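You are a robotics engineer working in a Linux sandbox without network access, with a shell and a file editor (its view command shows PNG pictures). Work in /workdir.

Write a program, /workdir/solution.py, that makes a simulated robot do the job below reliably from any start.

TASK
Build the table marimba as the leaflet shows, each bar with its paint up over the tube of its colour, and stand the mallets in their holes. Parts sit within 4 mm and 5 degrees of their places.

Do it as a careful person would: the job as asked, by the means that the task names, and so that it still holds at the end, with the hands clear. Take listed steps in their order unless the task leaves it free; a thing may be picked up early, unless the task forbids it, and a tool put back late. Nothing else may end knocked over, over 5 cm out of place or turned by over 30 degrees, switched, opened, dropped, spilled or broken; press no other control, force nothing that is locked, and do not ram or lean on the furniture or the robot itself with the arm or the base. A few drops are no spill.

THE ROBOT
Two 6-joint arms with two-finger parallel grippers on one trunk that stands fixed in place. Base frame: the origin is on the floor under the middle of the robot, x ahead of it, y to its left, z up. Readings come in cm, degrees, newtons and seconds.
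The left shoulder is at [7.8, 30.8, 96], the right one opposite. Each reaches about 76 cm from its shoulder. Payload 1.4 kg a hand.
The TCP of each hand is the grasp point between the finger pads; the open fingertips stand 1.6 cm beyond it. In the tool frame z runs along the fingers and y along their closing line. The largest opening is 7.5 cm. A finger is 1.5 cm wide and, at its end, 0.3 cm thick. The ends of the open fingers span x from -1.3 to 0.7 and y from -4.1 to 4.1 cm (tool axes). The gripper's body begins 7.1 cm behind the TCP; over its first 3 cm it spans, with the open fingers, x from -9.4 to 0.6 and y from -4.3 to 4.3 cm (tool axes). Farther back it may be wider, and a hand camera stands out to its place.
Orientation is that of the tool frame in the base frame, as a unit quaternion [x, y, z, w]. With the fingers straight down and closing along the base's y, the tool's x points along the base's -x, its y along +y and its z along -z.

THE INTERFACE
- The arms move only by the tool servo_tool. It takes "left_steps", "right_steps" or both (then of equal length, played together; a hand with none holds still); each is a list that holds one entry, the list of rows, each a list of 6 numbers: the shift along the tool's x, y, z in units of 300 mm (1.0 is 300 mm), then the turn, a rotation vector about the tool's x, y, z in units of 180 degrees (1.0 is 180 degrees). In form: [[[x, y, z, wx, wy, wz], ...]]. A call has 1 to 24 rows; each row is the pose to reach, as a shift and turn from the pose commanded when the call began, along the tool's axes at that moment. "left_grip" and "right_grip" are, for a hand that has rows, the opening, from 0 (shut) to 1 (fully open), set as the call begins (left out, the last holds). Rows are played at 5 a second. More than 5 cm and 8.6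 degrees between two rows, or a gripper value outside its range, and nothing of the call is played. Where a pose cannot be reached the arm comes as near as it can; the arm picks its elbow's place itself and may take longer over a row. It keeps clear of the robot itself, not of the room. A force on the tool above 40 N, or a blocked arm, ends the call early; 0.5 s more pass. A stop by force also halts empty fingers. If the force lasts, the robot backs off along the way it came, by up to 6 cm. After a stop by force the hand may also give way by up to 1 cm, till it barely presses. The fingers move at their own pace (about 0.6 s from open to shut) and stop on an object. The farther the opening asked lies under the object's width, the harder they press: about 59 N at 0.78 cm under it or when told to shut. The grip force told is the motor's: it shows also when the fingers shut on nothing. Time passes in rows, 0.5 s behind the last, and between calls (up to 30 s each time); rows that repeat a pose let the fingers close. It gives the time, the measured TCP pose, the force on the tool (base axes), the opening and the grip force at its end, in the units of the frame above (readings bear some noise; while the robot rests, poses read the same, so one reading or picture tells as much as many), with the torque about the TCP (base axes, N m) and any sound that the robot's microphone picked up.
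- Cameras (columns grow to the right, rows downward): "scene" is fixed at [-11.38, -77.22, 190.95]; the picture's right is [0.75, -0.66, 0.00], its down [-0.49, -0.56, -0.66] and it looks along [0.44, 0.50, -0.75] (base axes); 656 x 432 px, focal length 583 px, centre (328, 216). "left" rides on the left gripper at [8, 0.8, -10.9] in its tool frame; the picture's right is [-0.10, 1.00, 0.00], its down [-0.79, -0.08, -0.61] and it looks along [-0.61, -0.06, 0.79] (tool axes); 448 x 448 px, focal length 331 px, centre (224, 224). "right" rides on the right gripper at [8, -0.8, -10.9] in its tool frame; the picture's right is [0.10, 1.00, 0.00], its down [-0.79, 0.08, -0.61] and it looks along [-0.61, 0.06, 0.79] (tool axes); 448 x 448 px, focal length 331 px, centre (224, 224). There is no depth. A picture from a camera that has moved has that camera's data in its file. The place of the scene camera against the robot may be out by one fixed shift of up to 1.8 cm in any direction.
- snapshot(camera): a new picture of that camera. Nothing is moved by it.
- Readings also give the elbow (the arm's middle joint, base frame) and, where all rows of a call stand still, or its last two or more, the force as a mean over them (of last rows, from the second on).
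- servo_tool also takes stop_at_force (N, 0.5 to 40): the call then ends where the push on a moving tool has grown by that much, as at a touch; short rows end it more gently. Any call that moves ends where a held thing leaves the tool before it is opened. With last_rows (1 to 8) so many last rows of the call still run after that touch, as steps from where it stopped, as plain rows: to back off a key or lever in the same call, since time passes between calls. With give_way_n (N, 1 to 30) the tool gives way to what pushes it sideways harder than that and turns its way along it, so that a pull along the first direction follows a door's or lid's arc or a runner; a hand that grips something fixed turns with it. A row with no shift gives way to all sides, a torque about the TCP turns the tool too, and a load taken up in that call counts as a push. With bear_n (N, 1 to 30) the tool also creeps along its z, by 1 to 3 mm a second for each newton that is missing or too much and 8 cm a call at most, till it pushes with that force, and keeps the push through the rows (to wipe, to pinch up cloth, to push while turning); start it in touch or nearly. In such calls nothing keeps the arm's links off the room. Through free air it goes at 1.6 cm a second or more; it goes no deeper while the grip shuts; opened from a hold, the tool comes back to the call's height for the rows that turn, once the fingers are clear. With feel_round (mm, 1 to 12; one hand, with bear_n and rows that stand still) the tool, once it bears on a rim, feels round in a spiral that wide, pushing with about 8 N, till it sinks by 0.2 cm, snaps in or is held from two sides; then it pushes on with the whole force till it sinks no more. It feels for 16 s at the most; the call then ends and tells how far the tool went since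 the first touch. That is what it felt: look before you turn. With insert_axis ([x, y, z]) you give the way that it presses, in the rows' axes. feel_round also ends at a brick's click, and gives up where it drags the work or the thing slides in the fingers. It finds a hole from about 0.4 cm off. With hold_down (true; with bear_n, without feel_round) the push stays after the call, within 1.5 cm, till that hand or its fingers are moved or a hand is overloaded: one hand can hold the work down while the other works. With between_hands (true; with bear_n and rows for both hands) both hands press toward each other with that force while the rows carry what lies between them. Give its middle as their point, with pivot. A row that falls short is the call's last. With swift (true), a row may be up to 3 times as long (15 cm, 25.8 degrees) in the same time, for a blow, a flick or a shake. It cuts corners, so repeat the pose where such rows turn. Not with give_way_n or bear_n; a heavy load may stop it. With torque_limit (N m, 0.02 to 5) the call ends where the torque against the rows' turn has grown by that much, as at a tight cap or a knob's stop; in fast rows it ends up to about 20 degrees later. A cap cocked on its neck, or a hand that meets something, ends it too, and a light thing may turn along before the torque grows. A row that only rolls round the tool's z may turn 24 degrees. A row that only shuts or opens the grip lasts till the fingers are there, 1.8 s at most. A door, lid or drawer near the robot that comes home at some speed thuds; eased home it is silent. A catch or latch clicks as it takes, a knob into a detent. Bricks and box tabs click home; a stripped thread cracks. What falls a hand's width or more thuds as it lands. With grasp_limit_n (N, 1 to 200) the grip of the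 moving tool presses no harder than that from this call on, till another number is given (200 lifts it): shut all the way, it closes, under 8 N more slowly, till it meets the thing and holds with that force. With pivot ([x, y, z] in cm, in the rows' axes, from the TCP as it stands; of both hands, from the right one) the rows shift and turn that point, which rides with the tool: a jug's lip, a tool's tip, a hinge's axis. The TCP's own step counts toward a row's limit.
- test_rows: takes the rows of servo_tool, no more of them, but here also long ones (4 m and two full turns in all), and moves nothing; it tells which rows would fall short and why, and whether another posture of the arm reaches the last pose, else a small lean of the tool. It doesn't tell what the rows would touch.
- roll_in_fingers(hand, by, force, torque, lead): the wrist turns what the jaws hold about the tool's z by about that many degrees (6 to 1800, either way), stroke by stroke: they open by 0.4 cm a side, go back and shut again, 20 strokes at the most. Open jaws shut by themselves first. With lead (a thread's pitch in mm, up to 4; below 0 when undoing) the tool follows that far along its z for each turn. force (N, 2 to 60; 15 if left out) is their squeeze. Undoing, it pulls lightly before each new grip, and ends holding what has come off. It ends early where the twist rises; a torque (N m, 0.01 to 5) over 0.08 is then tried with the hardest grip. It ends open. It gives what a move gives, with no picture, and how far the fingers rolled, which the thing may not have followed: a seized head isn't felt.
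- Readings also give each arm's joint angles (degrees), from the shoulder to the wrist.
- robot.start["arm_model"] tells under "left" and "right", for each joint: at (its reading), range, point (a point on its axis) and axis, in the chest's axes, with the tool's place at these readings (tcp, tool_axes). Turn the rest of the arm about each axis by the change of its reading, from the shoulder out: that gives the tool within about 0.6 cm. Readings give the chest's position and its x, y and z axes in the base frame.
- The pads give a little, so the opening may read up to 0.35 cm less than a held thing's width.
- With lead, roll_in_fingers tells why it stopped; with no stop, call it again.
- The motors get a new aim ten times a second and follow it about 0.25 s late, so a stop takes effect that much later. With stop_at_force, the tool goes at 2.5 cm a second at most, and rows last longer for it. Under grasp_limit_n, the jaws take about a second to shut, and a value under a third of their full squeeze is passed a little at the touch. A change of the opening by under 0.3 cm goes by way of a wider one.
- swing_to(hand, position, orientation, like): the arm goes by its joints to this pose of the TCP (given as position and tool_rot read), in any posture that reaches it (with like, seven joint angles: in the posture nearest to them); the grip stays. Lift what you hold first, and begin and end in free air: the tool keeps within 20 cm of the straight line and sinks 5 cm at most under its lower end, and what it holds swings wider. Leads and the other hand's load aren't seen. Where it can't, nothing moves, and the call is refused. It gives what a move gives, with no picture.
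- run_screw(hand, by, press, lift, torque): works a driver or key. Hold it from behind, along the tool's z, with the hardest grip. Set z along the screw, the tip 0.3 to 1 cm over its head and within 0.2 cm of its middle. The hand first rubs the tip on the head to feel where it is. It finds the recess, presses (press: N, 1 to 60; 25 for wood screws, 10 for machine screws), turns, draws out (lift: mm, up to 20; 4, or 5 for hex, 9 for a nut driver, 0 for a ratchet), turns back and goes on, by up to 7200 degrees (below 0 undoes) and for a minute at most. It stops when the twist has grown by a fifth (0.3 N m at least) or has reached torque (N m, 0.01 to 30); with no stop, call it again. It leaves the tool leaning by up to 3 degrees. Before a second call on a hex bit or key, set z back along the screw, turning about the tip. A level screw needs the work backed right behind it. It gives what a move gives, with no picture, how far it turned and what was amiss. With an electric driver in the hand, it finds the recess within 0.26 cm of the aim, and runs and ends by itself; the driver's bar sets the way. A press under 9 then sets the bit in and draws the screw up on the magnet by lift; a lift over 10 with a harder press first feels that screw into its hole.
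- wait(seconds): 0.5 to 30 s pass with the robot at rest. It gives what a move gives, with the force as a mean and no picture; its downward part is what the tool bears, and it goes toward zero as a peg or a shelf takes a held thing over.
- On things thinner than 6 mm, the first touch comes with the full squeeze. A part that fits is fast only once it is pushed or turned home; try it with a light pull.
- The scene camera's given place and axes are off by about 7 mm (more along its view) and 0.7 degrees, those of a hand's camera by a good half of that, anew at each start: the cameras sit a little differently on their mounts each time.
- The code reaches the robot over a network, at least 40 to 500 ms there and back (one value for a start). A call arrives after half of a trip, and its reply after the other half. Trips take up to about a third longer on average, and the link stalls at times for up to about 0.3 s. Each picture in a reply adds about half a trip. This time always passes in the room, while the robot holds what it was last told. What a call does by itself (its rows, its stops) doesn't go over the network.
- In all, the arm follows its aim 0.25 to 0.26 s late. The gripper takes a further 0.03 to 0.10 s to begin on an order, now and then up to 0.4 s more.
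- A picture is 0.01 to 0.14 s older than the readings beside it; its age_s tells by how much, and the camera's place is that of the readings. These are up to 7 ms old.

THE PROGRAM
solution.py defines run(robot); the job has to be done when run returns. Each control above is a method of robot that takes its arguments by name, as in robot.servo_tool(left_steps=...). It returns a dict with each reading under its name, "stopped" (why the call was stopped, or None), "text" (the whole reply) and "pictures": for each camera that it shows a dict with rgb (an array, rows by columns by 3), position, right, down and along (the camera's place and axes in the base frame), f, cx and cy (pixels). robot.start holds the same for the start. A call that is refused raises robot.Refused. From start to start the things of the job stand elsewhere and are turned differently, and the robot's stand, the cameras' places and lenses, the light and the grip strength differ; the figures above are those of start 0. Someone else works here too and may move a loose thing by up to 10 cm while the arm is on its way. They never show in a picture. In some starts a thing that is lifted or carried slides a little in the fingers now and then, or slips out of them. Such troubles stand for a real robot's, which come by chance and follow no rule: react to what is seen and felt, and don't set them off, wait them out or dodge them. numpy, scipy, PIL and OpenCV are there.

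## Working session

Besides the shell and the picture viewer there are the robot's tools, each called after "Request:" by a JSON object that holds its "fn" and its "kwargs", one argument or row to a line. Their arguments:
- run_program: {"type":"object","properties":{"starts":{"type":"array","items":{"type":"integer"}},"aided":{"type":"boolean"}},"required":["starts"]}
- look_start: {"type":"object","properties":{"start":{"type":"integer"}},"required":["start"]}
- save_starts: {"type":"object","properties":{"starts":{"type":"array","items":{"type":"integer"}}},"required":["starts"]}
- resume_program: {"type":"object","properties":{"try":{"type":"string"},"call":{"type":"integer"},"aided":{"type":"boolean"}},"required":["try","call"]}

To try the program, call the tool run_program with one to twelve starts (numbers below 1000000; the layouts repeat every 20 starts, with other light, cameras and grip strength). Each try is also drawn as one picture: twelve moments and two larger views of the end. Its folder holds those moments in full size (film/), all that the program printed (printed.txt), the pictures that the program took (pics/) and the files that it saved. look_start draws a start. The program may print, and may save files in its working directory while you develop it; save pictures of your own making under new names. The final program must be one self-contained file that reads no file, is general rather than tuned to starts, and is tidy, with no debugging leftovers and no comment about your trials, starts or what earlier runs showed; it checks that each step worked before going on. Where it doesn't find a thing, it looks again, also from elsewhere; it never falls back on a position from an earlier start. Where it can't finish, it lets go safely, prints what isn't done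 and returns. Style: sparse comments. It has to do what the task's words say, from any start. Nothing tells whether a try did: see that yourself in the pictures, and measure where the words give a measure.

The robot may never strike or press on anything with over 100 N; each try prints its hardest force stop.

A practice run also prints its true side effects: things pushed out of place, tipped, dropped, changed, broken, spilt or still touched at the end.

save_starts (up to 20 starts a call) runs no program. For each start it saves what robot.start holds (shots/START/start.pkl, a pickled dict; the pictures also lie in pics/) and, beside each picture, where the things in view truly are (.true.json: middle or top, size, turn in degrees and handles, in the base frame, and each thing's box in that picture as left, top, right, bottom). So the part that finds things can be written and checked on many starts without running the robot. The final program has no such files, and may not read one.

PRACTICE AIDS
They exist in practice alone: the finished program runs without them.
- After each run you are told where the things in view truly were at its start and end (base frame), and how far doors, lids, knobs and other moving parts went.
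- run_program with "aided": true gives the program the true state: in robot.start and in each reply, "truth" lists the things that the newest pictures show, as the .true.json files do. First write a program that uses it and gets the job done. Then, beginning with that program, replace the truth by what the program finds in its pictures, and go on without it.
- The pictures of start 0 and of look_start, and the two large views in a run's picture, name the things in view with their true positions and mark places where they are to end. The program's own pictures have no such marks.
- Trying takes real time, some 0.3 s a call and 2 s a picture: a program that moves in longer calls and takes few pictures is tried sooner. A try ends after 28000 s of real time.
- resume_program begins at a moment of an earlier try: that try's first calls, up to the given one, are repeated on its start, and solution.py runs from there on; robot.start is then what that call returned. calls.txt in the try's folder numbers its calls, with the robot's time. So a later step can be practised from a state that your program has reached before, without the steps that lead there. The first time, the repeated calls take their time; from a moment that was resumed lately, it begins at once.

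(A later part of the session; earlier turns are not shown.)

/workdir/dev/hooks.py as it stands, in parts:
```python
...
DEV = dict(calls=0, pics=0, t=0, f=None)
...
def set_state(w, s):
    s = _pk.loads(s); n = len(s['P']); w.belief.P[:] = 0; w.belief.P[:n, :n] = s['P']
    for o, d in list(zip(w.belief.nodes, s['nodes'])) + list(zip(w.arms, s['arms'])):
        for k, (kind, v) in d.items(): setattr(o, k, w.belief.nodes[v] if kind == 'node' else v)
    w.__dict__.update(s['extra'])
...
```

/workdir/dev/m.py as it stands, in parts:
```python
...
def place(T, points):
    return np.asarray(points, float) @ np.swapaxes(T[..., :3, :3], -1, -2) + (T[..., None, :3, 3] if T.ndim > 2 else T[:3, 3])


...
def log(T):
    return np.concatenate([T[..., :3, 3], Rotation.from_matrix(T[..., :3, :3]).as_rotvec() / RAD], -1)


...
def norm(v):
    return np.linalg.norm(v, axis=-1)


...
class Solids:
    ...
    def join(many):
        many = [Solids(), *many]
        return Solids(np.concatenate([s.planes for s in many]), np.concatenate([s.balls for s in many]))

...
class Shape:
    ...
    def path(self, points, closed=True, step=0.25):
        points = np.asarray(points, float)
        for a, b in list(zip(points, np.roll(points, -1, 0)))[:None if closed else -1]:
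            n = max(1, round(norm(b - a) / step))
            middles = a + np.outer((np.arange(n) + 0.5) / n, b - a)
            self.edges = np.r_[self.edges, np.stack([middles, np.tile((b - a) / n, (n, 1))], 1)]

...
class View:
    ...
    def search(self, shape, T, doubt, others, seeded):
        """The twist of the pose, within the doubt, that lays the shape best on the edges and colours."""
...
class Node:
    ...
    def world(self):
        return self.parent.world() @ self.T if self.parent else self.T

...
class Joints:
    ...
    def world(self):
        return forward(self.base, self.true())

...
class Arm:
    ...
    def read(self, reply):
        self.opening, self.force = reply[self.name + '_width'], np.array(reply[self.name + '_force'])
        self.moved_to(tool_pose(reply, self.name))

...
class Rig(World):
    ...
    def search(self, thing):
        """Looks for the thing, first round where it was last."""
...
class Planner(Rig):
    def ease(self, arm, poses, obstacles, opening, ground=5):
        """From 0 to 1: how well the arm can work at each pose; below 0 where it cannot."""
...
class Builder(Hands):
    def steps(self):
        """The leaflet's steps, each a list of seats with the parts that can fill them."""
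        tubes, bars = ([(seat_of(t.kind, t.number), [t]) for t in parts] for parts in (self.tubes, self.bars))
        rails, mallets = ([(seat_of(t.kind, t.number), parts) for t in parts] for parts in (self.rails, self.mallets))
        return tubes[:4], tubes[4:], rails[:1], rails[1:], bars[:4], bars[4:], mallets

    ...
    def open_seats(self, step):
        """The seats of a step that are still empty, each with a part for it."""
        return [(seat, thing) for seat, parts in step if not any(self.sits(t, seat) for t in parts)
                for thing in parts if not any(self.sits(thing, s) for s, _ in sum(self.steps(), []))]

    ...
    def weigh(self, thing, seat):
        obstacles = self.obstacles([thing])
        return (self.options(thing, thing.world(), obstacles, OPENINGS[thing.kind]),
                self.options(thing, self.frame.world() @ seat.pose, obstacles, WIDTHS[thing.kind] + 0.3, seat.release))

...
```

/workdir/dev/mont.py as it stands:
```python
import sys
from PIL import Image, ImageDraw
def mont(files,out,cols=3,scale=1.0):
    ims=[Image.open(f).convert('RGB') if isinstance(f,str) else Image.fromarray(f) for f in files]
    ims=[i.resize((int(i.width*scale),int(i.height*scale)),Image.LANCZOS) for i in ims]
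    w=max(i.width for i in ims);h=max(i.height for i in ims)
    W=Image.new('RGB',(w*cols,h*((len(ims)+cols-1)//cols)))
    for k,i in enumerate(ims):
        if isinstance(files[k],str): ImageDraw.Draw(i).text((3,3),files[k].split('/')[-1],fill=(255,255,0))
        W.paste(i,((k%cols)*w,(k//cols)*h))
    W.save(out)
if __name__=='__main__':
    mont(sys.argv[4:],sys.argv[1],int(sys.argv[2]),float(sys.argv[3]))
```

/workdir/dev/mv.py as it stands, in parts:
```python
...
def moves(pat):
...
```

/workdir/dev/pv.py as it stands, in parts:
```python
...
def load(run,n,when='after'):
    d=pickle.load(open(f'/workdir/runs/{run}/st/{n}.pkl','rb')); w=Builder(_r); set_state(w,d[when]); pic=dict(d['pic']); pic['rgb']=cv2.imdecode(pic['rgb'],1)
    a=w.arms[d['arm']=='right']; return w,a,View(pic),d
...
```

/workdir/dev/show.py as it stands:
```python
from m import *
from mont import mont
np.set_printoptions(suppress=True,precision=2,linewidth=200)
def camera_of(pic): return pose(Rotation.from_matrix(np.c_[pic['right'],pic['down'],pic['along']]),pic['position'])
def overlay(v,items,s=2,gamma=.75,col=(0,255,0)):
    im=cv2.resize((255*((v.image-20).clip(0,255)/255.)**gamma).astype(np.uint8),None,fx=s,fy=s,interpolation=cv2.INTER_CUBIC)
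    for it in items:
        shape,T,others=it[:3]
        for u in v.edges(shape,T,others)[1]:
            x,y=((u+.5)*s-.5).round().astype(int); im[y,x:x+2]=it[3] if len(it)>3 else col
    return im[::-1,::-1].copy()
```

View /workdir/tmp/a.png

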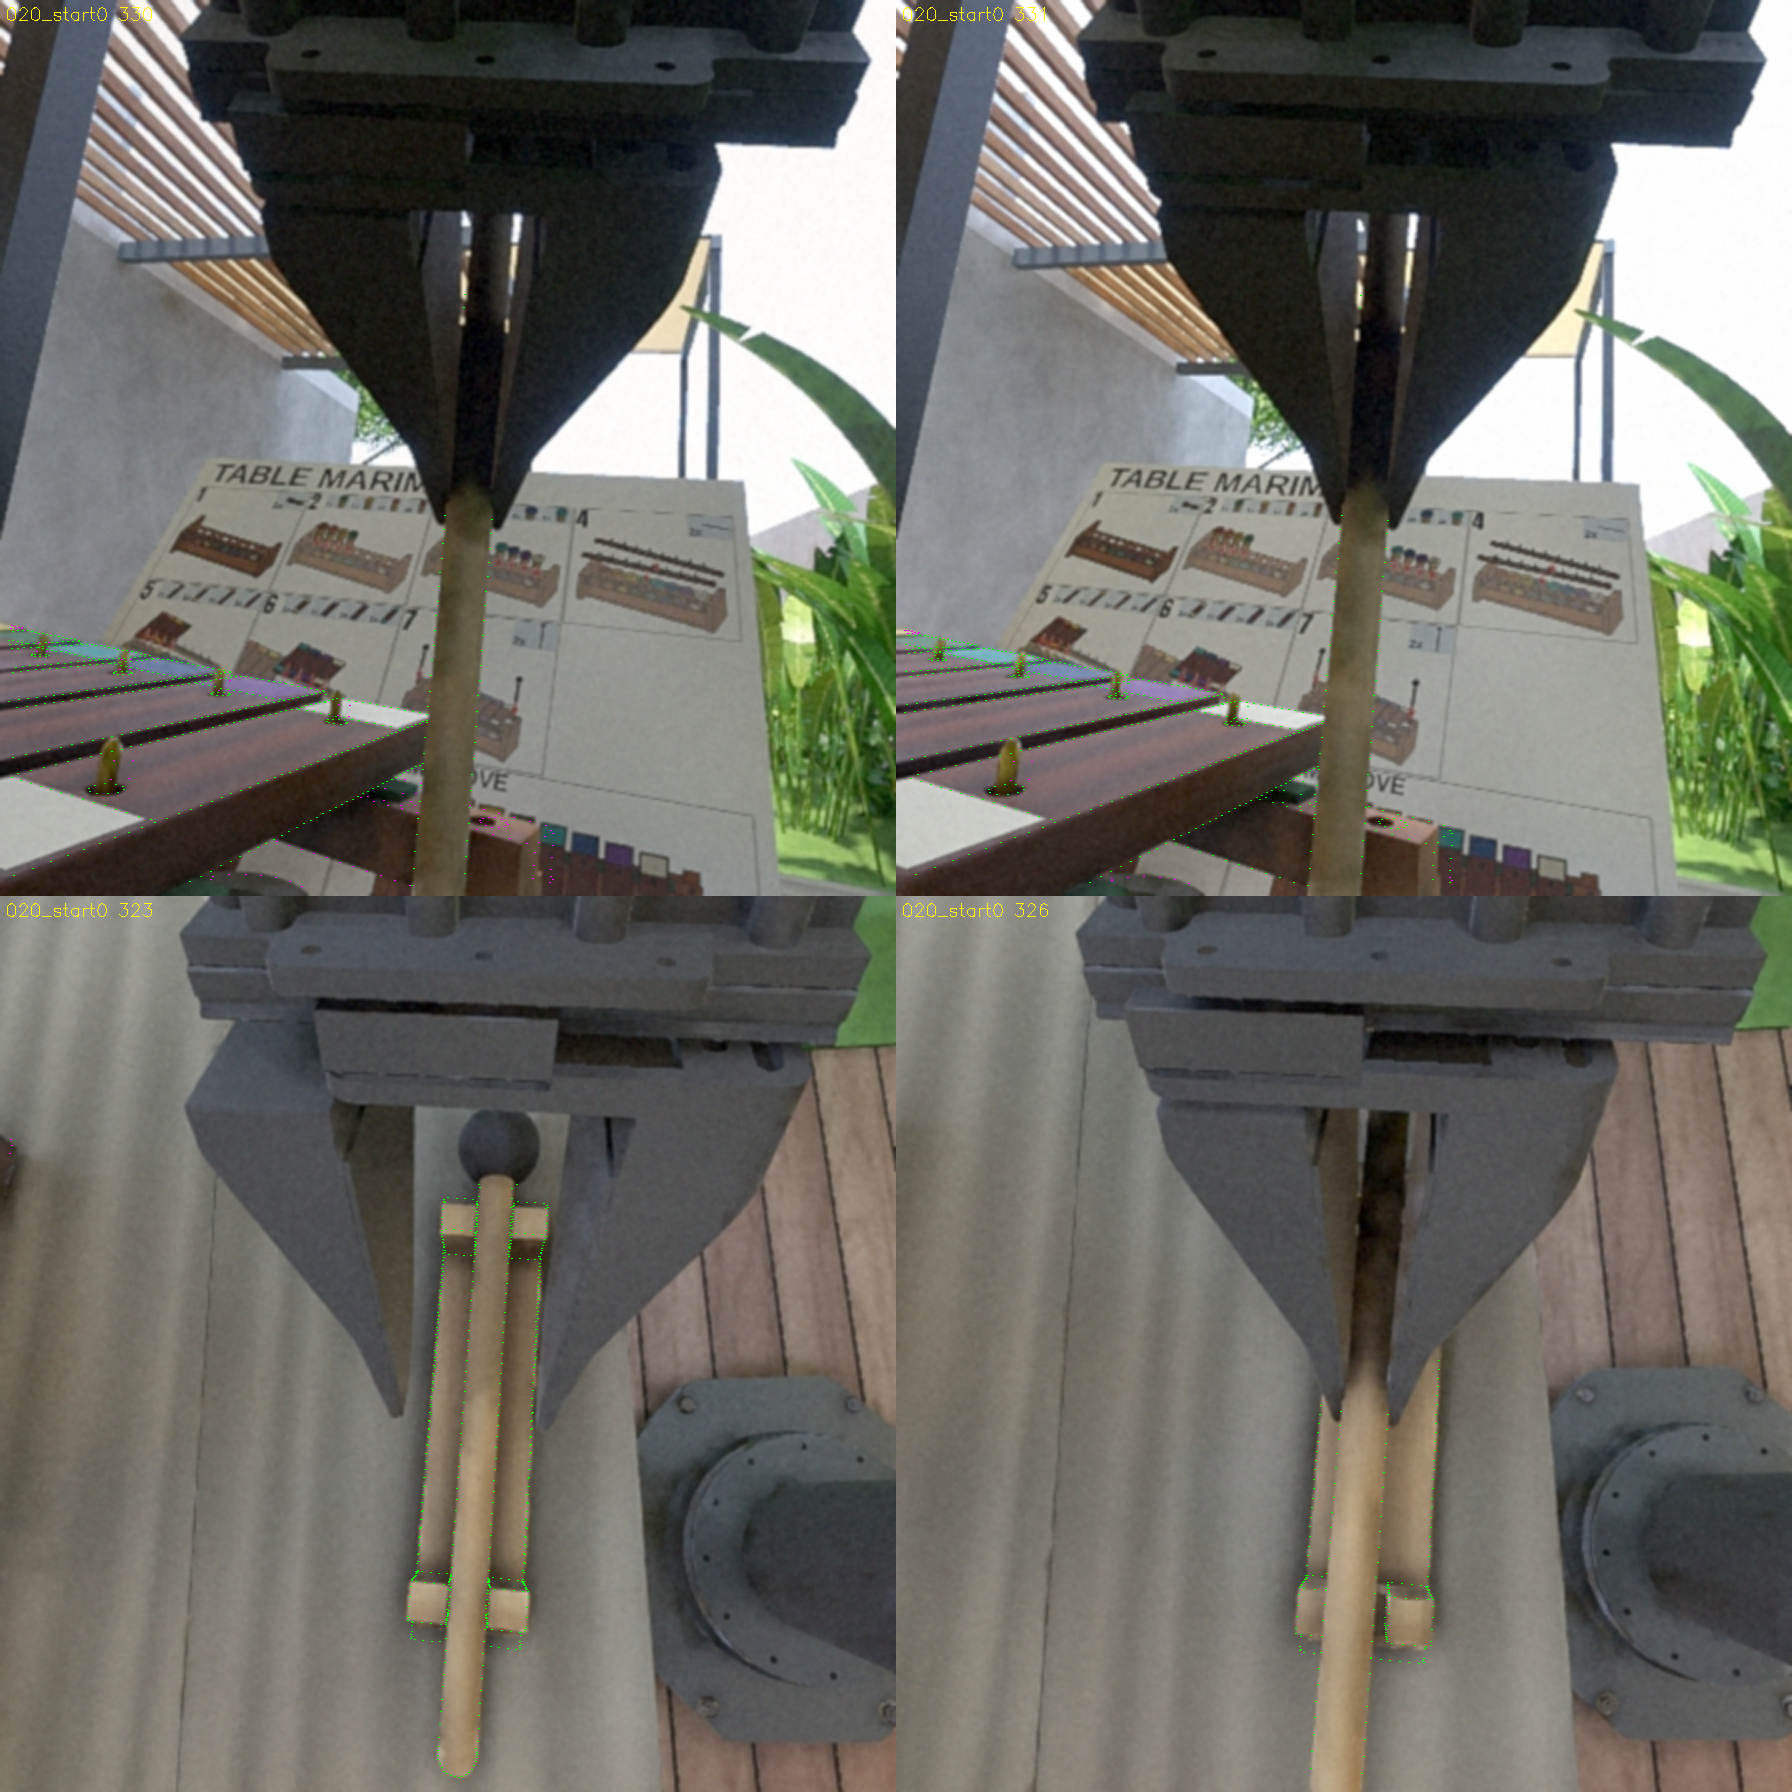

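```bash
cd /workdir/dev; cat > q0.py <<'E'
import sys,pickle,time,glob
exec(open('/workdir/dev/m.py').read()); exec(open('/workdir/dev/hooks.py').read()); DEV['offline']=True
def say(*a): print(*a)
class R: pass
_r=R(); _r.start=pickle.load(open('/workdir/shots/0/start.pkl','rb'))
def ck(run,n):
    w=Builder(_r); set_state(w,pickle.load(open(f'/workdir/runs/{run}/ck/{n}.pkl','rb'))); return w
E
cat > q1.py <<'E'
exec(open('q0.py').read())
w=ck('020_start0',793)
for seat,t in w.open_seats(w.steps()[-1]):
    h,th=w.weigh(t,seat)
    print(t.world()[:3,3]); print(h.ease.reshape(2,-1,3).transpose(0,2,1)); print(th.ease.reshape(2,-1,3).transpose(0,2,1))
E
python q1.py; cat fake.py
```

```text
[ 37.46 -11.2   76.49]
[[[-4.15 -3.65 -3.15 -2.64 -2.14 -1.63 -1.12]
  [-3.64 -3.15 -2.65 -2.15 -1.66 -1.16 -0.65]
  [-3.13 -2.65 -2.16 -1.67 -1.18 -0.69 -0.2 ]]

 [[ 0.06 -0.02 -0.13 -0.24 -0.36 -0.48 -0.62]
  [-0.16 -0.24 -0.33 -0.44 -0.55 -0.67 -0.8 ]
  [-0.38 -0.45 -0.53 -0.63 -0.73 -0.84 -0.97]]]
[[[-0.82 -0.3   0.17  0.58  0.94  1.    0.94]
  [-0.69 -0.19  0.27  0.67  0.57  0.5  -0.  ]
  [-0.58 -0.09 -0.02 -0.22 -0.34 -0.14 -0.03]]

 [[ 1.    1.    1.    1.    1.    1.    1.  ]
  [ 1.    1.    1.    1.    1.    1.    0.99]
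  [ 1.    1.    0.92  0.92  0.88  0.89  0.91]]]
"""fake.py K..: the job's logic on a kinematic stand-in"""
exec(open('/workdir/dev/off.py').read().split("if __name__=='__main__':\n    print")[0])
LOG=[]
def say(*a):
    s=' '.join(map(str,a))
    if s.split()[0] in ('FIT_IN','SET_DOWN','DRAG','TROUBLE','RECOVER'): LOG.append(s)
def checkpoint(*a): pass
Joints.PLAY=0
class Fake(Builder):
    def follow(self,paths,grips=None,push=None):
        for a,p in paths.items(): a.joints.q=p[-1].copy()
        if grips: self.grip(grips,False)
    def grip(self,grips,still=True):
        for a,g in grips.items(): a.opening=WIDTHS[self.load.kind]-.1 if g==0 and still and self.load else g
    def look(self,arm,wanted=()):
        for t in wanted: t.found=True
        return self.known()
    def lower(self,arms,seat,heights,pace,press=0,offsets=(0,0)): Builder.lower(self,arms,seat,heights-.3*bool(press),pace,0,offsets)
    def drag(self,bar,s):
        if s.push[2]<-3: s=s._replace(passes=s.passes[:2])
        Builder.drag(self,bar,s)
def filled(k,seed=0):
    w=world_of(k,Fake); rng=np.random.default_rng(k+seed); fx,fy=w.frame.T[:2,3]
    for i,ref,dx in ((4,None,-12.5),(2,None,-12.5),(7,4,6.6),(5,4,13.2),(6,2,6.6),(0,2,13.2)):
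        if not w.bars[i].found:
            x,y=(fx+dx,fy+35*(1 if i==2 else -1)) if ref is None else w.bars[ref].T[:2,3]+[dx,rng.uniform(-3,3)]
            w.bars[i].set_on(w.table,shift(x,y)@turn(Z,90+rng.uniform(-5,5)),0,0)
    for t in w.tubes:
        if not t.found: t.set_on(w.frame,seat_of('tube',t.number).pose,0,0)
    w.region=ConvexHull(np.concatenate([place(t.world(),t.shape.skin)[:,:2] for t in w.known()]+[[[fx-27,fy-50],[fx-27,fy+50]]])).equations
    return w
if __name__=='__main__':
    for k in [int(x) for x in sys.argv[1:] if x[0]!='-']:
        w=filled(k); LOG.clear(); t0=time.time(); end='ok'
        try:
            w.draw_in()
            if '-a' not in sys.argv:
                for t in w.tubes+w.rails: t.set_on(w.frame,seat_of(t.kind,t.number).pose,0,0)
            w.work(); end=[t.name for s in w.steps() for _,t in w.open_seats(s)] or 'ok'
        except Exception as e: end=repr(e)
        if '-v' in sys.argv: print('\n'.join(' '.join(l.split())[:190] for l in LOG[:45]))
        short=lambda l:{'FIT_IN':'+','SET_DOWN':'>','DRAG':'~','TROUBLE':'!','RECOVER':'R'}[l.split()[0]]+(l.split()+[''])[1][:3]+(l.split('score ')[1][1:3] if 'score' in l and l[0]!='D' else '')
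        print(k,f'{time.time()-t0:.0f}s',end,' '.join(map(short,LOG[:45])),flush=True)
```

```bash
cd /workdir/dev; for r in 0 14 9; do echo == $r; grep -A400 'FIT_IN mallet' ../runs/020_start$r/log.txt | grep -E 'FIT_IN|DEEP|RESULT|TROUBLE|RELOOK' | cut -c1-170; done; cat > q2.py <<'E'
exec(open('/workdir/dev/pv.py').read().split("if __name__")[0])
import os
run=sys.argv[1]; last=None; n0=int(sys.argv[2])
for n in range(n0,999):
    if not os.path.exists(f'/workdir/runs/{run}/st/{n}.pkl'): break
    w,a,v,d=load(run,n) if n==n0 else (w,)+(lambda d:(set_state(w,d['after']) or w.arms[d['arm']=='right'],None,d))(pickle.load(open(f'/workdir/runs/{run}/st/{n}.pkl','rb')))
    if a.held and a.held.kind=='mallet':
        T=a.held.T; tip=place(T,a.held.shape.probes)[0]; ax=T[:3,2]
        if last is None or norm(tip-last)>.12: print(n,d['calls'],'tip',tip,'tilt %.1f'%np.degrees(np.arctan2(-ax[0],-ax[2])), 'side %.1f'%np.degrees(ax[1])); last=tip
    else: last=None
E
python q2.py 020_start0 312
```

```text
== 0
[766 t=1153] FIT_IN mallet at [38.51 13.19 76.47] left score 0.55 tilt 64 hold [-0.45  0.   -1.28] goal [66.74 17.68 90.77] yaw -10
[790 t=1190]   DEEP [ 0.02  0.03 -0.06] [array([-3.4,  0.4,  3.5])]
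[793 t=1193] RESULT mallet [ 0.01 -0.03  0.01  0.08  0.41 -0.  ]
[793 t=1193] FIT_IN mallet at [ 37.46 -11.2   76.49] right score 0.07 tilt 64 hold [-0.45  0.    0.22] goal [ 59.48 -21.58  90.76] yaw 9
[891 t=1320] TROUBLE the mallet does not go in ['fit_in:1333', 'insert:1289']
[902 t=1342] FIT_IN mallet at [ 37.45 -11.17  76.53] right score 0.07 tilt 64 hold [-0.45  0.    0.22] goal [ 59.62 -21.64  90.79] yaw 10
[997 t=1464] TROUBLE the mallet does not go in ['fit_in:1333', 'insert:1289']
[1008 t=1486] FIT_IN mallet at [ 37.41 -11.18  76.55] right score 0.08 tilt 64 hold [-0.45  0.    0.22] goal [ 59.66 -21.6   90.82] yaw 10
[1064 t=1562]   DEEP [ 0.1   0.25 -0.05] [array([1. , 1. , 1.7])]
[1067 t=1566] RESULT mallet [-0.01  0.05  0.02  0.11 -0.82  0.  ]
== 14
[744 t=1408] FIT_IN mallet at [37.82 15.58 76.45] left score 0.82 tilt 64 hold [-0.45  0.   -1.28] goal [64.96 18.72 90.73] yaw -15
[858 t=1604] TROUBLE the mallet does not go in ['fit_in:1333', 'insert:1289']
[869 t=1631] FIT_IN mallet at [37.82 15.12 76.47] left score 0.84 tilt 64 hold [-0.45  0.   -1.28] goal [65.09 18.8  90.73] yaw -16
[896 t=1685]   DEEP [ 0.15  0.15 -0.01] [array([ 0.6, -0.3,  1.4])]
[899 t=1689] RESULT mallet [ 0.03 -0.01  0.01 -0.02  0.35 -0.  ]
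[899 t=1689] FIT_IN mallet at [37.27 -5.81 76.42] right score 0.44 tilt 64 hold [-0.45  0.    0.22] goal [ 61.21 -20.95  90.73] yaw 4
[945 t=1775]   DEEP [0.25 0.14 0.07] [array([-0.5, -1.4,  2.2])]
[948 t=1779] RESULT mallet [ 0.01  0.06  0.07 -0.15  0.26  0.  ]
== 9
[703 t=1073] FIT_IN mallet at [ 37.15 -17.48  76.51] right score 0.92 tilt 68 hold [-0.46  0.   -1.31] goal [ 62.15 -19.44  90.78] yaw 7
[726 t=1110]   DEEP [-0.17  0.06 -0.21] [array([ 0.9, -0.5,  0.8])]
[729 t=1114] RESULT mallet [ 0.01  0.02 -0.   -0.03 -0.39  0.  ]
[729 t=1114] FIT_IN mallet at [37.89 16.15 76.46] left score 0.57 tilt 64 hold [-0.45  0.   -1.28] goal [64.34 20.52 90.78] yaw -13
[753 t=1154]   DEEP [-0.03  0.04 -0.12] [array([ 0.1,  0.5, -0.2])]
[756 t=1157] RESULT mallet [ 0.01  0.   -0.07  0.12  0.25 -0.  ]
316 777 tip [7.39 0.03 3.54] tilt 64.4 side -0.2
319 784 tip [7.39 0.01 3.71] tilt 64.5 side -0.1
326 804 tip [ 8.54 -0.02  4.58] tilt 63.4 side 0.1
327 807 tip [8.44 0.03 4.76] tilt 62.8 side -0.2
354 867 tip [8.52 0.02 4.64] tilt 65.7 side -0.1
366 895 tip [8.58 0.01 4.52] tilt 66.2 side -0.0
372 912 tip [ 8.68 -0.02  4.6 ] tilt 63.5 side 0.1
373 915 tip [8.56 0.01 4.84] tilt 62.4 side -0.1
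401 977 tip [8.62 0.02 4.73] tilt 64.9 side -0.1
411 1001 tip [8.72 0.01 4.54] tilt 66.1 side 0.0
417 1018 tip [8.53 0.05 4.69] tilt 63.2 side -0.3
418 1021 tip [8.41 0.05 4.93] tilt 62.3 side -0.3
435 1058 tip [8.47 0.03 4.83] tilt 64.4 side -0.1
```

```bash
cd /workdir/dev; grep -A200 'FIT_IN mallet' ../runs/020_start14/log.txt | grep -E 'FIT_IN|hover|DOWN|WIGGLE|DEEP|RESULT|TROUBLE|RELOOK' | cut -c1-110 | head -24;  grep -A40 'FIT_IN mallet' ../runs/020_start14/log.txt | grep PIC | head -14 | cut -c1-260
```

```text
[744 t=1408] FIT_IN mallet at [37.82 15.58 76.45] left score 0.82 tilt 64 hold [-0.45  0.   -1.28] goal [64.96
[760 t=1442]   hover 1.0 [0.37 0.71 5.39]
[762 t=1445]   hover 0.65 [0.24 0.56 4.72]
[764 t=1448]   hover 0.45 [0.28 0.41 4.89]
[766 t=1450]   hover 0.45 [0.39 0.31 5.06]
[769 t=1456]   DOWN mallet 0 [0.37 0.23 0.15] [array([ 1.2, -0.8,  0.2])]
[771 t=1461]   WIGGLE mallet 0 [0.31 0.46 0.15] [array([ 0.4, -0.6,  0.2])]
[773 t=1464]   hover 1.0 [0.31 0.32 5.26]
[775 t=1466]   hover 0.65 [0.56 0.21 5.41]
[777 t=1469]   hover 0.45 [0.22 0.26 4.68]
[779 t=1472]   hover 0.45 [0.1  0.24 4.5 ]
[782 t=1477]   DOWN mallet 1 [0.43 0.25 0.18] [array([-1.1,  1. ,  3.1])]
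[784 t=1482]   WIGGLE mallet 1 [0.33 0.55 0.2 ] [array([1.1, 0. , 1. ])]
[786 t=1485]   hover 1.0 [0.36 0.33 5.53]
[788 t=1487]   hover 0.65 [0.41 0.18 5.13]
[790 t=1490]   hover 0.45 [0.3  0.18 4.7 ]
[792 t=1492]   hover 0.45 [0.17 0.18 4.56]
[795 t=1497]   DOWN mallet 2 [0.3  0.15 0.2 ] [array([-0.2,  0.7,  2.5])]
[797 t=1503]   WIGGLE mallet 2 [0.29 0.21 0.24] [array([ 2.1, -0.8, -0.4])]
[799 t=1505]   hover 1.0 [0.22 0.44 5.56]
[801 t=1508]   hover 0.65 [0.12 0.02 5.06]
[804 t=1514]   DOWN mallet 3 [0.4  0.29 0.26] [array([0.6, 1.3, 3.4])]
[806 t=1519]   WIGGLE mallet 3 [0.36 0.42 0.28] [array([ 0.2, -0.5, -0.7])]
[808 t=1522]   hover 1.0 [0.38 0.27 5.36]
[747 t=1417] PIC 305 left at [38.37 14.56 81.84] corr [-0.21 -0.15 -0.01  0.22 -0.13 -0.18] 0.1s +mallet 102 e0.98 c0.7/0.0/15 s1 | +rest 172 e0.72 c1.0/1.0/6 s2
[749 t=1420] PIC 306 left at [38.23 14.4  79.1 ] corr [-0.05 -0.06  0.06  0.05 -0.04 -0.05] 0.1s +mallet 101 e0.95 c0.2/0.0/15 s1 | +rest 131 e0.79 c0.6/0.6/6 s0
[751 t=1423] PIC 307 left at [38.01 14.39 77.63] corr [ 0.01 -0.02 -0.    0.05  0.   -0.01] 0.1s +mallet 89 e0.92 c-0.1/0.0/15 s0 | +rest 130 e0.79 c0.6/0.6/6 s0
[755 t=1429] PIC 308 left at [38.16 14.35 79.21] corr [-0.09  0.26  0.01 -0.06  0.01  0.17] 0.1s +mallet 52 e0.92 c0.4/0.0/10 s0 | +rest 107 e0.75 c1.0/1.0/3 s6
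[758 t=1439] PIC 309 left at [64.74 18.79 95.44] corr [-0.05 -0.27 -0.04 -0.27  0.28  0.16] 0.1s +mallet 53 e0.88 c-0.9/0.0/10 s0 | +red bar 125 e0.93 c0.2/0.5/10 s4 | +orange bar 89 e0.88 c-0.9/-0.9/8 s4 | +yellow bar 55 e0.88 c-0.6/-1.0/5 s1 | -green bar 8 e
[760 t=1442] PIC 310 left at [64.91 19.51 94.81] corr [-0.04  0.03 -0.03 -0.11  0.03  0.03] 0.1s +mallet 52 e0.95 c-0.9/0.0/10 s0 | +red bar 137 e0.89 c0.1/0.5/10 s1 | +orange bar 82 e0.90 c-0.6/-0.9/7 s2 | +yellow bar 43 e0.98 c-0.7/-1.0/5 s1 | +rail 60 e0.75
[762 t=1445] PIC 311 left at [64.72 19.39 94.17] corr [ 0.02 -0.02 -0.01 -0.02  0.08  0.05] 0.1s +mallet 53 e0.84 c-0.9/0.0/11 s0 | +red bar 145 e0.86 c-0.1/-0.1/10 s1 | +orange bar 84 e0.94 c-0.6/-1.0/8 s2 | +yellow bar 52 e0.95 c-0.7/-1.0/5 s0 | -green bar 8
[764 t=1448] PIC 312 left at [64.68 19.28 94.3 ] corr [ 0.09  0.    0.01 -0.04  0.08  0.06] 0.1s +mallet 52 e0.95 c-0.9/0.0/11 s0 | +red bar 146 e0.87 c0.1/0.4/10 s3 | +orange bar 86 e0.93 c-0.5/-0.9/8 s1 | +yellow bar 54 e0.88 c-0.6/-1.0/6 s0 | -green bar 9 e
[766 t=1450] PIC 313 left at [64.66 19.21 94.45] corr [-0.02 -0.03 -0.01 -0.01  0.03  0.02] 0.1s +mallet 52 e0.89 c-0.9/0.0/11 s0 | +red bar 144 e0.89 c0.0/0.1/10 s0 | +orange bar 85 e0.93 c-0.6/-1.0/8 s1 | +yellow bar 54 e0.91 c-0.7/-1.0/5 s1 | -green bar 8 e
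[769 t=1456] PIC 314 left at [64.6  19.17 93.49] corr [-0.03 -0.02 -0.02 -0.01 -0.02  0.01] 0.1s -frame 15 e0.83 c0.0/0.0/0 s0 | +mallet 51 e0.93 c-1.0/0.0/11 s0 | +red bar 151 e0.86 c-0.2/-0.5/10 s1 | +orange bar 86 e0.93 c-0.7/-1.0/9 s1 | -red tube 23 e0.71 
[771 t=1461] PIC 315 left at [64.55 19.39 93.5 ] corr [-0.03  0.01  0.01  0.06  0.04 -0.  ] 0.1s +frame 18 e0.88 c0.0/0.0/0 s0 | +mallet 52 e0.92 c-1.0/0.0/11 s0 | +red bar 152 e0.89 c-0.3/-0.5/10 s1 | +orange bar 84 e0.92 c-0.7/-1.0/8 s1 | +red tube 25 e0.86 
[773 t=1464] PIC 316 left at [64.56 19.27 94.64] corr [ 0.09  0.    0.02 -0.06  0.07  0.05] 0.1s +mallet 52 e0.91 c-0.9/0.0/11 s0 | +red bar 140 e0.90 c-0.1/-0.1/10 s2 | +orange bar 86 e0.93 c-0.6/-1.0/8 s1 | +yellow bar 54 e0.90 c-0.8/-1.0/6 s0 | -green bar 9
[775 t=1466] PIC 317 left at [64.67 19.19 94.77] corr [-0.13 -0.03  0.   -0.02 -0.04 -0.02] 0.1s +mallet 52 e0.95 c-0.9/0.0/11 s0 | +red bar 135 e0.86 c0.0/0.1/10 s2 | +orange bar 84 e0.94 c-0.6/-1.0/8 s1 | +yellow bar 52 e0.92 c-0.7/-1.0/5 s1 | +rail 58 e0.84
[777 t=1469] PIC 318 left at [64.39 19.24 94.04] corr [ 0.01 -0.03 -0.02  0.04  0.03  0.  ] 0.1s +mallet 53 e0.88 c-0.9/0.0/11 s0 | +red bar 147 e0.85 c-0.1/-0.0/10 s1 | +orange bar 85 e0.93 c-0.7/-1.0/9 s1 | +yellow bar 56 e0.91 c-0.8/-1.0/6 s1 | -green bar 1
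```

```bash
cd /workdir/dev; grep -A60 'FIT_IN mallet' ../runs/020_start14/log.txt | grep ' mv ' | head -22 | cut -c1-220; cat mv.py | head -40
```

```text
[745 t=1413] mv right n=16 to [ 30.1  -41.95 100.02] err [ 0.12 -0.07  0.08] dq [-0.03 -0.01 -0.23 -0.12 -0.01 -0.07] last [-1.98 -1.81  2.02  1.17  0.63  1.38] F [ 1.4 -1.   0.5] w 4.39 
[746 t=1417] mv left n=14 to [37.84 14.3  81.9 ] err [0.37 0.07 0.02] dq [ 0.02  0.15 -0.54  0.07  0.42  0.7 ] last [-1.28  0.66  1.22 -2.03 -0.98  4.2 ] F [ 0.4 -0.1  0.2] w 2.99 
[748 t=1420] mv left n=3 to [37.83 14.27 79.13] err [0.36 0.13 0.02] dq [ 0.16  0.03 -0.28 -0.23  0.32  0.48] last [-0.1   1.34  0.51 -1.76 -0.16 -0.17] F [0.7 0.  0.7] w 2.99 
[750 t=1423] mv left n=3 to [37.83 14.3  77.83] err [ 0.15  0.1  -0.19] dq [ 0.12  0.32 -0.03 -0.47  0.21  0.22] last [-0.04  0.66  0.18 -0.69 -0.07 -0.18] F [-0.1  0.5  1.3] w 2.99 
[752 t=1426] mv left n=3 to [37.84 14.31 76.92] err [ 0.24  0.08 -0.09] dq [ 0.06  0.11  0.01 -0.63  0.31  0.37] last [-0.02  0.41  0.03 -0.36 -0.06 -0.14] F [-0.6 -0.7  1.3] w 2.99 
[754 t=1429] mv left n=4 to [38.04 14.36 78.85] err [ 0.35 -0.06  0.4 ] dq [-0.   -0.57 -0.23 -0.07 -0.02  0.07] last [ 0.   -0.73 -0.12  0.85  0.    0.  ] F [ 1.  -1.7 -0.3] w 0.87 
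[757 t=1439] mv left n=31 to [64.43 18.73 95.02] err [0.42 0.32 0.4 ] dq [ 0.23  0.24 -0.8  -0.12  0.53  0.01] last [-0.    1.01  1.84 -2.84  0.    0.  ] F [0.6 0.3 0.3] w 0.87 
[759 t=1442] mv left n=4 to [64.51 18.92 94.39] err [0.41 0.48 0.41] dq [ 0.33  0.12 -0.59 -0.27  0.69  0.03] last [ 0.11  0.11  0.24 -0.22 -0.34 -0.06] F [0.3 0.3 0.5] w 0.87 
[761 t=1445] mv left n=4 to [64.48 18.91 94.01] err [0.3  0.53 0.2 ] dq [ 0.4   0.13 -0.42 -0.07  0.49 -0.09] last [-0.09  0.01  0.39 -0.41 -0.16 -0.01] F [-0.3 -0.3  0.2] w 0.87 
[763 t=1448] mv left n=3 to [64.43 18.93 93.84] err [0.32 0.36 0.56] dq [ 0.31 -0.12 -0.64  0.1   0.24 -0.11] last [-0.1  -0.04  0.33 -0.32 -0.17  0.03] F [0.3 0.4 0. ] w 0.87 
[765 t=1450] mv left n=3 to [64.39 18.94 93.81] err [0.29 0.33 0.67] dq [ 0.24 -0.34 -0.24 -0.45  0.43  0.01] last [-0.08 -0.    0.34 -0.31 -0.11  0.03] F [ 1.5 -1.  -0.1] w 0.87 
[767 t=1454] mv left n=7 to [64.34 18.97 93.05] err [0.34 0.23 0.4 ] dq [ 0.16  0.06 -0.47 -0.35  0.4   0.02] last [-0.02  0.09  0.15 -0.17 -0.04  0.  ] F [ 0.5 -0.7 -1. ] w 0.87 
[768 t=1456] mv left n=3 to [64.33 18.96 93.05] err [0.32 0.25 0.42] dq [ 0.18 -0.01 -0.36 -0.43  0.42  0.13] last [-0.06 -0.02  0.13  0.12 -0.1  -0.01] F [ 1.2 -0.8  0.2] w 0.87 
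[770 t=1461] mv left n=15 to [64.3  18.98 93.05] err [0.25 0.38 0.46] dq [ 0.28 -0.17 -0.43  0.09  0.38 -0.14] last [ 0.16 -0.16  0.27 -0.1  -0.14 -0.06] F [ 0.4 -0.6  0.2] w 0.87 
[772 t=1464] mv left n=3 to [64.27 19.   94.35] err [0.31 0.31 0.4 ] dq [ 0.29  0.02 -0.41 -0.3   0.17 -0.02] last [-0.11 -0.32 -0.22  0.67 -0.04  0.03] F [-0.4 -0.4 -0.8] w 0.87 
[774 t=1466] mv left n=3 to [64.26 19.   93.99] err [0.42 0.26 0.72] dq [ 0.27 -0.1  -0.62 -0.42  0.17  0.1 ] last [-0.08  0.03  0.38 -0.37 -0.04  0.  ] F [ 0.3 -1.2 -0.2] w 0.87 
[776 t=1469] mv left n=4 to [64.23 19.01 93.77] err [0.21 0.27 0.31] dq [ 0.22 -0.09 -0.03 -0.58  0.27 -0.03] last [-0.05  0.05  0.25 -0.1  -0.03 -0.05] F [-0.5  0.6 -0.4] w 0.87 
[778 t=1472] mv left n=2 to [64.21 19.01 93.76] err [0.15 0.23 0.12] dq [ 0.15  0.05 -0.25  0.01  0.3  -0.16] last [-0.09  0.03  0.11  0.07 -0.11 -0.01] F [ 0.4 -0.4  0.6] w 0.87 
[780 t=1475] mv left n=5 to [64.2  19.03 93.  ] err [0.31 0.23 0.5 ] dq [ 0.11 -0.09 -0.51 -0.11  0.48 -0.22] last [-0.02  0.11  0.14 -0.25 -0.04  0.01] F [0.8 0.2 0.5] w 0.87 
[781 t=1477] mv left n=3 to [64.19 19.02 93.  ] err [0.29 0.2  0.43] dq [ 0.14 -0.04 -0.29 -0.51  0.3  -0.17] last [-0.04  0.02  0.14  0.05 -0.13  0.06] F [-1.1  1.   3.1] w 0.87 
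[783 t=1482] mv left n=15 to [64.17 19.03 92.99] err [0.25 0.42 0.61] dq [ 0.19 -0.42 -0.04 -0.49  0.82 -0.25] last [ 0.16 -0.16  0.26 -0.1  -0.14 -0.06] F [1.1 0.  1. ] w 0.87 
[785 t=1485] mv left n=3 to [64.16 19.03 94.29] err [0.32 0.31 0.66] dq [ 0.2  -0.28 -0.19 -0.69  0.47 -0.15] last [-0.08 -0.27 -0.38  0.9  -0.21  0.06] F [ 0.5  0.2 -0.9] w 0.87 
import pickle,glob,numpy as np
exec(open('/workdir/dev/m.py').read()); np.set_printoptions(suppress=True,precision=2,linewidth=200)
def moves(pat):
    out=[]
    for f in sorted(glob.glob(f'/workdir/runs/{pat}/moves.pkl')):
        h=open(f,'rb')
        while True:
            try: r=pickle.load(h)
            except EOFError: break
            for n,d in r.items(): d.update(arm=n,run=f.split('/')[-2]); out.append(d)
    return out
def jac(q,side):
    fr=joint_frames(shift(6,30*side,96),q); p=fr[-1][:3,3]
    return np.array([np.r_[np.cross(T[:3,a],p-T[:3,3])/100,T[:3,a]] for T,a in zip(fr,JOINT_AXES)]).T
if __name__=='__main__':
  for pat in ('017*','018*'):
   for arm in ('left','right'):
    M=[m for m in moves(pat) if m['ok'] and m['arm']==arm and not m['grip']]
    if len(M)<20: continue
    A=[];b=[]
    for m in M:
        J=jac(m['q1'],1 if arm=='left' else -1); G=np.linalg.inv(J.T)[:3]; e=(m['q1']-m['c'][-1])*RAD
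        if np.abs(G).max()<15: A.append(np.c_[G*e,G]); b.append(m['F'])
    A=np.concatenate(A); b=np.concatenate(b); x=np.linalg.lstsq(A,b,rcond=None)[0]
    print(pat,arm,len(b),'K',x[:6],'bias',x[6:],'res',(A@x-b).std(),b.std())
```

```bash
cd /workdir/dev; cat > q3.py <<'E'
exec(open('/workdir/dev/mv.py').read().split("if __name__")[0])
for run in ('020_start0','020_start9','020_start13','020_start14'):
  for arm in ('left','right'):
    M=[m for m in moves(run) if m['ok'] and m['arm']==arm and not m['grip']]
    out=[]
    for j in range(6):
        A=[];b=[]
        for m in M:
            c=np.r_[m['c0'][None],m['c']][:,j]; d=np.diff(c); i=np.nonzero(abs(d)>.01)[0]
            if not len(i): continue
            s=np.sign(d[i[-1]])
            if (m['q1'][j]-m['q0'][j])*s<0.3: continue
            A.append([s,1]); b.append(c[-1]-m['q1'][j])
        A=np.array(A);b=np.array(b); w=np.ones(len(b))
        for _ in range(5):
            x=np.linalg.lstsq(A*w[:,None],b*w,rcond=None)[0]; r=b-A@x; w=1/np.sqrt(1+(r/.2)**2)
        out.append(f'{x[0]:.2f}{x[1]:+.2f}~{1.48*np.median(abs(r)):.2f}')
    print(run[4:],arm,len(M),' '.join(out))
E
python q3.py
```

```text
start0 left 177 0.29+0.00~0.11 0.79-0.04~0.27 0.44-0.10~0.46 0.39-0.24~0.51 0.26-0.03~0.19 0.29-0.05~0.21
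start0 right 361 0.25+0.03~0.13 0.80-0.27~0.27 0.54-0.05~0.36 0.45-0.17~0.52 0.25-0.10~0.24 0.16+0.03~0.23
start9 left 162 0.24+0.06~0.08 0.81-0.11~0.24 0.48-0.17~0.25 0.46-0.04~0.41 0.25-0.07~0.20 0.22-0.01~0.23
start9 right 206 0.28-0.08~0.09 0.88-0.05~0.30 0.36-0.15~0.39 0.39+0.09~0.51 0.34-0.06~0.27 0.28+0.11~0.15
start13 left 34 0.24+0.02~0.17 0.71+0.02~0.24 0.47-0.26~0.28 0.63-0.09~0.38 0.21-0.08~0.19 0.23+0.04~0.24
start13 right 10 0.33+0.05~0.09 0.55-0.55~0.38 0.75-0.23~0.86 0.31+0.36~0.83 0.17+0.04~0.09 0.28-0.06~0.11
start14 left 267 0.27-0.12~0.17 0.88-0.21~0.27 0.48+0.02~0.40 0.49-0.08~0.45 0.27-0.07~0.19 0.25-0.01~0.24
start14 right 200 0.31+0.01~0.08 0.80-0.31~0.31 0.41-0.08~0.37 0.47-0.03~0.46 0.27-0.10~0.25 0.28-0.08~0.18
```

```bash
cd /workdir/dev; cat > q4.py <<'E'
import re,numpy as np
np.set_printoptions(suppress=True,precision=3,linewidth=200)
def vec(s): return np.array(s.split(),float)
for run in ('020_start0','020_start9','020_start14'):
  L=open(f'/workdir/runs/{run}/log.txt').read().split('\n')
  for arm in ('left','right'):
    R=[]
    for i,l in enumerate(L):
        m=re.search(rf'mv {arm} n=(\d+) to \[(.*?)\] err \[(.*?)\] dq \[(.*?)\]',l)
        if not m or 'SHORT' in l: continue
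        nxt=' '.join(L[i+1:i+4])
        if re.search('DOWN|WIGGLE|DEEP',nxt): continue
        R.append((int(m[1]),vec(m[2]),vec(m[3]),vec(m[4])))
    o=[]
    for g in (0,.1,.2,.35,.5):
        e=np.zeros(3);q=np.zeros(6);S=[];Q=[]
        for n,p,err,dq in R:
            if n<6: S.append(err-e); Q.append(dq-q)
            e+=g*np.clip(err-e,-.5,.5); q+=g*np.clip(dq-q,-.7,.7)
        S=np.array(S);Q=np.array(Q)
        o.append(f'g{g}: xy {np.median(np.hypot(*S[:,:2].T)):.2f} z {np.median(abs(S[:,2])):.2f} q {np.median(abs(Q),0).mean():.2f}')
    print(run[4:],arm,len(R),' | '.join(o))
E
python q4.py; grep -B3 -A6 'left the tool' ../runs/020_start14/log.txt | cut -c1-330;  grep -B8 -A12 'left the tool' ../runs/020_start13/log.txt | cut -c1-330
```

```text
start0 left 168 g0: xy 0.14 z 0.16 q 0.18 | g0.1: xy 0.13 z 0.17 q 0.18 | g0.2: xy 0.12 z 0.19 q 0.18 | g0.35: xy 0.12 z 0.18 q 0.19 | g0.5: xy 0.12 z 0.18 q 0.19
start0 right 292 g0: xy 0.14 z 0.18 q 0.19 | g0.1: xy 0.13 z 0.21 q 0.17 | g0.2: xy 0.13 z 0.20 q 0.18 | g0.35: xy 0.13 z 0.20 q 0.18 | g0.5: xy 0.13 z 0.20 q 0.19
start9 left 152 g0: xy 0.11 z 0.17 q 0.14 | g0.1: xy 0.10 z 0.16 q 0.16 | g0.2: xy 0.11 z 0.16 q 0.17 | g0.35: xy 0.11 z 0.16 q 0.18 | g0.5: xy 0.12 z 0.13 q 0.18
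start9 right 206 g0: xy 0.14 z 0.14 q 0.17 | g0.1: xy 0.13 z 0.15 q 0.16 | g0.2: xy 0.13 z 0.17 q 0.16 | g0.35: xy 0.13 z 0.17 q 0.17 | g0.5: xy 0.13 z 0.16 q 0.17
start14 left 228 g0: xy 0.25 z 0.21 q 0.21 | g0.1: xy 0.13 z 0.16 q 0.17 | g0.2: xy 0.12 z 0.17 q 0.16 | g0.35: xy 0.12 z 0.16 q 0.16 | g0.5: xy 0.12 z 0.15 q 0.15
start14 right 172 g0: xy 0.14 z 0.21 q 0.18 | g0.1: xy 0.13 z 0.19 q 0.17 | g0.2: xy 0.12 z 0.18 q 0.17 | g0.35: xy 0.12 z 0.16 q 0.16 | g0.5: xy 0.11 z 0.16 q 0.17
[412 t=749] mv left n=4 to [60.73 35.93 75.87] err [0.13 0.12 0.09] dq [ 0.07  0.02 -0.13 -0.23  0.16 -0.16] last [ 0.03  0.21  0.07 -0.21 -0.01 -0.02] F [ 0.4 -0.3 -0.3] w 5.23 
[414 t=753] mv left n=3 to [60.77 36.07 77.78] err [-0.03  0.01 -0.04] dq [ 0.01  0.1  -0.13  0.14  0.   -0.16] last [ 0.   -0.61 -0.25  0.86  0.    0.  ] F [ 1.3 -0.2 -1.7] w 3.48 
[415 t=753] PIC 179 left at [60.69 36.08 77.6 ] corr [ 0.09  0.06  0.07  0.    0.06 -0.03] 0.1s +red bar 148 e0.78 c0.9/1.0/16 s0 | +green bar 109 e0.98 c0.4/0.3/8 s1
[416 t=757]    >> stopped in row 10 (left hand): the held thing left the tool; the commanded pose is now the measured one
[416 t=757] mv left n=18 to [63.56 14.47 92.67] err [-1.69 16.69  2.49] dq [ 12.25   4.28 -16.35  25.22  21.5   35.66] last [ 0.   -0.51  4.19 -3.68  0.    0.  ] F [-1.   1.3 -1. ] w 0.0 SHORT
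[416 t=757] TROUBLE an arm was stopped on its way ['fit_in:1332', 'carry:1309', 'travel:1008', '_fo:1629', 'follow:920']
[416 t=757] RECOVER 
[418 t=761] mv left n=4 to [59.92 31.19 98.59] err [-0.02  0.19  0.41] dq [ 0.13 -0.41 -0.03  0.01  0.28  0.16] last [-0.05 -1.12  0.62  0.53  0.02  0.05] F [ 0.8 -0.1 -0.4] w 5.16 
[418 t=761] mv right n=4 to [ 29.67 -41.98 100.18] err [-0.06 -0.01  0.05] dq [-0.06  0.01 -0.11  0.21 -0.03 -0.03] last [0. 0. 0. 0. 0. 0.] F [ 1.1 -0.1 -0.1] w 1.62 
[418 t=761] SEARCH red bar
[109 t=160] mv left n=3 to [40.56 46.77 82.23] err [-0.17 -0.09 -0.13] dq [ 0.12 -0.03  0.12  0.35 -0.29  0.09] last [-0.27  1.9   0.59 -2.52  0.29  0.08] F [0.8 0.7 1.4] w 5.56 
[110 t=160] PIC 47 left at [40.39 46.65 82.08] corr [ 0.01 -0.02  0.01  0.15 -0.04 -0.1 ] 0.1s +green tube 120 e0.94 c0.1/-0.3/24 s0 | +yellow bar 87 e0.96 c0.3/0.2/6 s0 | +purple bar 45 e0.96 c-0.5/-0.8/6 s0 | +red bar 66 e0.97 c-0.3/-0.7/7 s0 | +green bar 52 e0.94 c-0.7/-1.0/6 s0
[111 t=162] mv left n=3 to [40.54 46.78 80.95] err [-0.14 -0.07 -0.24] dq [ 0.04  0.29  0.15 -0.07 -0.12 -0.02] last [-0.03  0.87  0.14 -1.13  0.11 -0.04] F [0.3 0.4 1.3] w 5.56 
[112 t=162] PIC 48 left at [40.43 46.65 80.72] corr [-0.02 -0.03  0.01  0.12 -0.01 -0.07] 0.1s +green tube 118 e0.92 c-0.3/-0.9/24 s1 | +yellow bar 84 e0.97 c-0.3/-0.6/6 s0 | +purple bar 42 e0.96 c-0.7/-1.0/6 s0 | +red bar 66 e0.99 c-0.3/-0.6/7 s0 | +green bar 51 e0.96 c-0.7/-1.0/6 s0
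[113 t=163] mv left n=3 to [40.54 46.79 80.06] err [-0.26 -0.04 -0.25] dq [ 0.01  0.14 -0.    0.63  0.25 -0.01] last [ 0.02  0.56  0.08 -0.76  0.03 -0.04] F [0.1 0.2 0.7] w 5.56 
[115 t=166] mv left n=3 to [40.33 46.82 81.79] err [0.22 0.26 0.49] dq [ 0.   -0.55 -0.21 -0.09  0.49  0.04] last [-0.   -1.35 -0.33  1.68  0.    0.  ] F [-0.1 -0.3 -0.4] w 3.72 
[116 t=166] PIC 49 left at [40.53 47.09 82.26] corr [ 0.02  0.05 -0.    0.1  -0.   -0.04] 0.1s +green tube 101 e0.87 c-0.3/-0.9/23 s0 | +yellow bar 79 e0.97 c-0.0/-0.1/6 s0 | +purple bar 41 e0.94 c-0.9/-0.9/6 s0 | +red bar 62 e0.97 c-0.2/-0.3/6 s0 | +green bar 45 e0.87 c-0.7/-1.0/6 s0
[117 t=170]    >> heard: thud
[117 t=170]    >> stopped in row 15 (left hand): the held thing left the tool; the commanded pose is now the measured one
[117 t=170] mv left n=23 to [62.46  0.14 91.01] err [-2.34 27.7   3.44] dq [ 25.27 -27.65  39.52 -12.     1.05   0.44] last [-0.22  0.09  2.68 -2.77 -0.01 -0.  ] F [1.  0.6 0.1] w 0.0 SHORT
[117 t=170] TROUBLE an arm was stopped on its way ['fit_in:1332', 'carry:1309', 'travel:1008', '_fo:1629', 'follow:920']
[117 t=170] RECOVER 
[119 t=173] mv left n=4 to [59.95 27.83 97.45] err [-0.14  0.01  0.86] dq [-0.   -1.33  0.66 -0.46 -0.01 -0.1 ] last [ 0.   -0.15 -1.17  1.32  0.    0.  ] F [-0.4  0.2 -1.3] w 5.63 
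[119 t=173] mv right n=4 to [ 29.25 -41.5  102.99] err [ 0.02  0.06 -0.27] dq [ 0.01 -0.3   0.94 -0.82  0.15 -0.21] last [ 0.01 -0.2  -1.18  1.38 -0.   -0.01] F [ 0.6  0.  -0.3] w 0.0 
[119 t=173] SEARCH green tube
[120 t=175] mv left n=7 to [55.13 28.47 86.18] err [-0.15  0.39  0.51] dq [ 0.48 -1.75  2.1  -1.02 -0.13 -0.1 ] last [ 0.09  2.66 -3.09  3.78 -0.16 -0.1 ] F [-1.6 -0.2 -0.6] w 0.0 
[121 t=175] PIC 50 left at [54.8  28.9  86.64] corr [ 0.19  0.03  0.04 -0.14 -0.1  -0.03] 0.2s +frame 136 e0.97 c0.0/0.0/0 s1 | +yellow bar 132 e0.94 c1.0/1.0/11 s2 | +purple bar 217 e0.77 c0.0/0.0/16 s1 | +red bar 207 e0.80 c0.7/1.0/14 s1 | +rail 25 e0.91 c1.0/1.0/2 s0 | +green bar 60 e0.94 c1.0/1.0/7 s0
[122 t=178] mv left n=6 to [51.33 23.53 92.79] err [-0.08  0.29  0.78] dq [ 0.28 -1.7   1.18 -0.57  0.16 -0.13] last [-0.56 -0.91  0.27  0.88  0.56  3.42] F [3.  0.4 0.5] w 0.0 
[123 t=178] PIC 51 left at [51.25 23.78 93.56] corr [ 0.01 -0.01  0.02  0.11 -0.09  0.14] 0.2s +frame 270 e0.92 c0.9/0.9/4 s1 | +blue tube 73 e0.97 c1.0/1.0/18 s0 | +red tube 63 e0.98 c0.2/0.3/14 s0 | +yellow bar 203 e0.75 c1.0/1.0/16 s0 | +purple bar 153 e0.78 c0.4/0.0/16 s0 | +red bar 157 e0.84 c0.8/0.8/16 s0 | +green bar 43 e
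[124 t=181] mv left n=13 to [52.19 38.47 90.65] err [0.06 0.42 0.99] dq [ 0.51 -1.32  0.11 -0.17 -0.06  0.03] last [ 0.73 -0.09  0.42 -0.38 -0.88 -3.6 ] F [ 2.2 -0.3  0.6] w 0.0 
[125 t=181] PIC 52 left at [52.11 39.06 91.6 ] corr [ 0.2   0.03 -0.03  0.12 -0.01 -0.09] 0.3s +frame 229 e0.89 c0.9/0.9/7 s1 | +yellow bar 154 e0.82 c1.0/1.0/11 s1 | +blue tube 101 e0.96 c0.7/0.7/22 s0 | +purple bar 176 e0.70 c-0.2/0.0/16 s0 | +red bar 195 e0.82 c0.6/1.0/16 s0 | +red tube 30 e0.99 c0.5/0.6/11 s0 | +green bar 12
```

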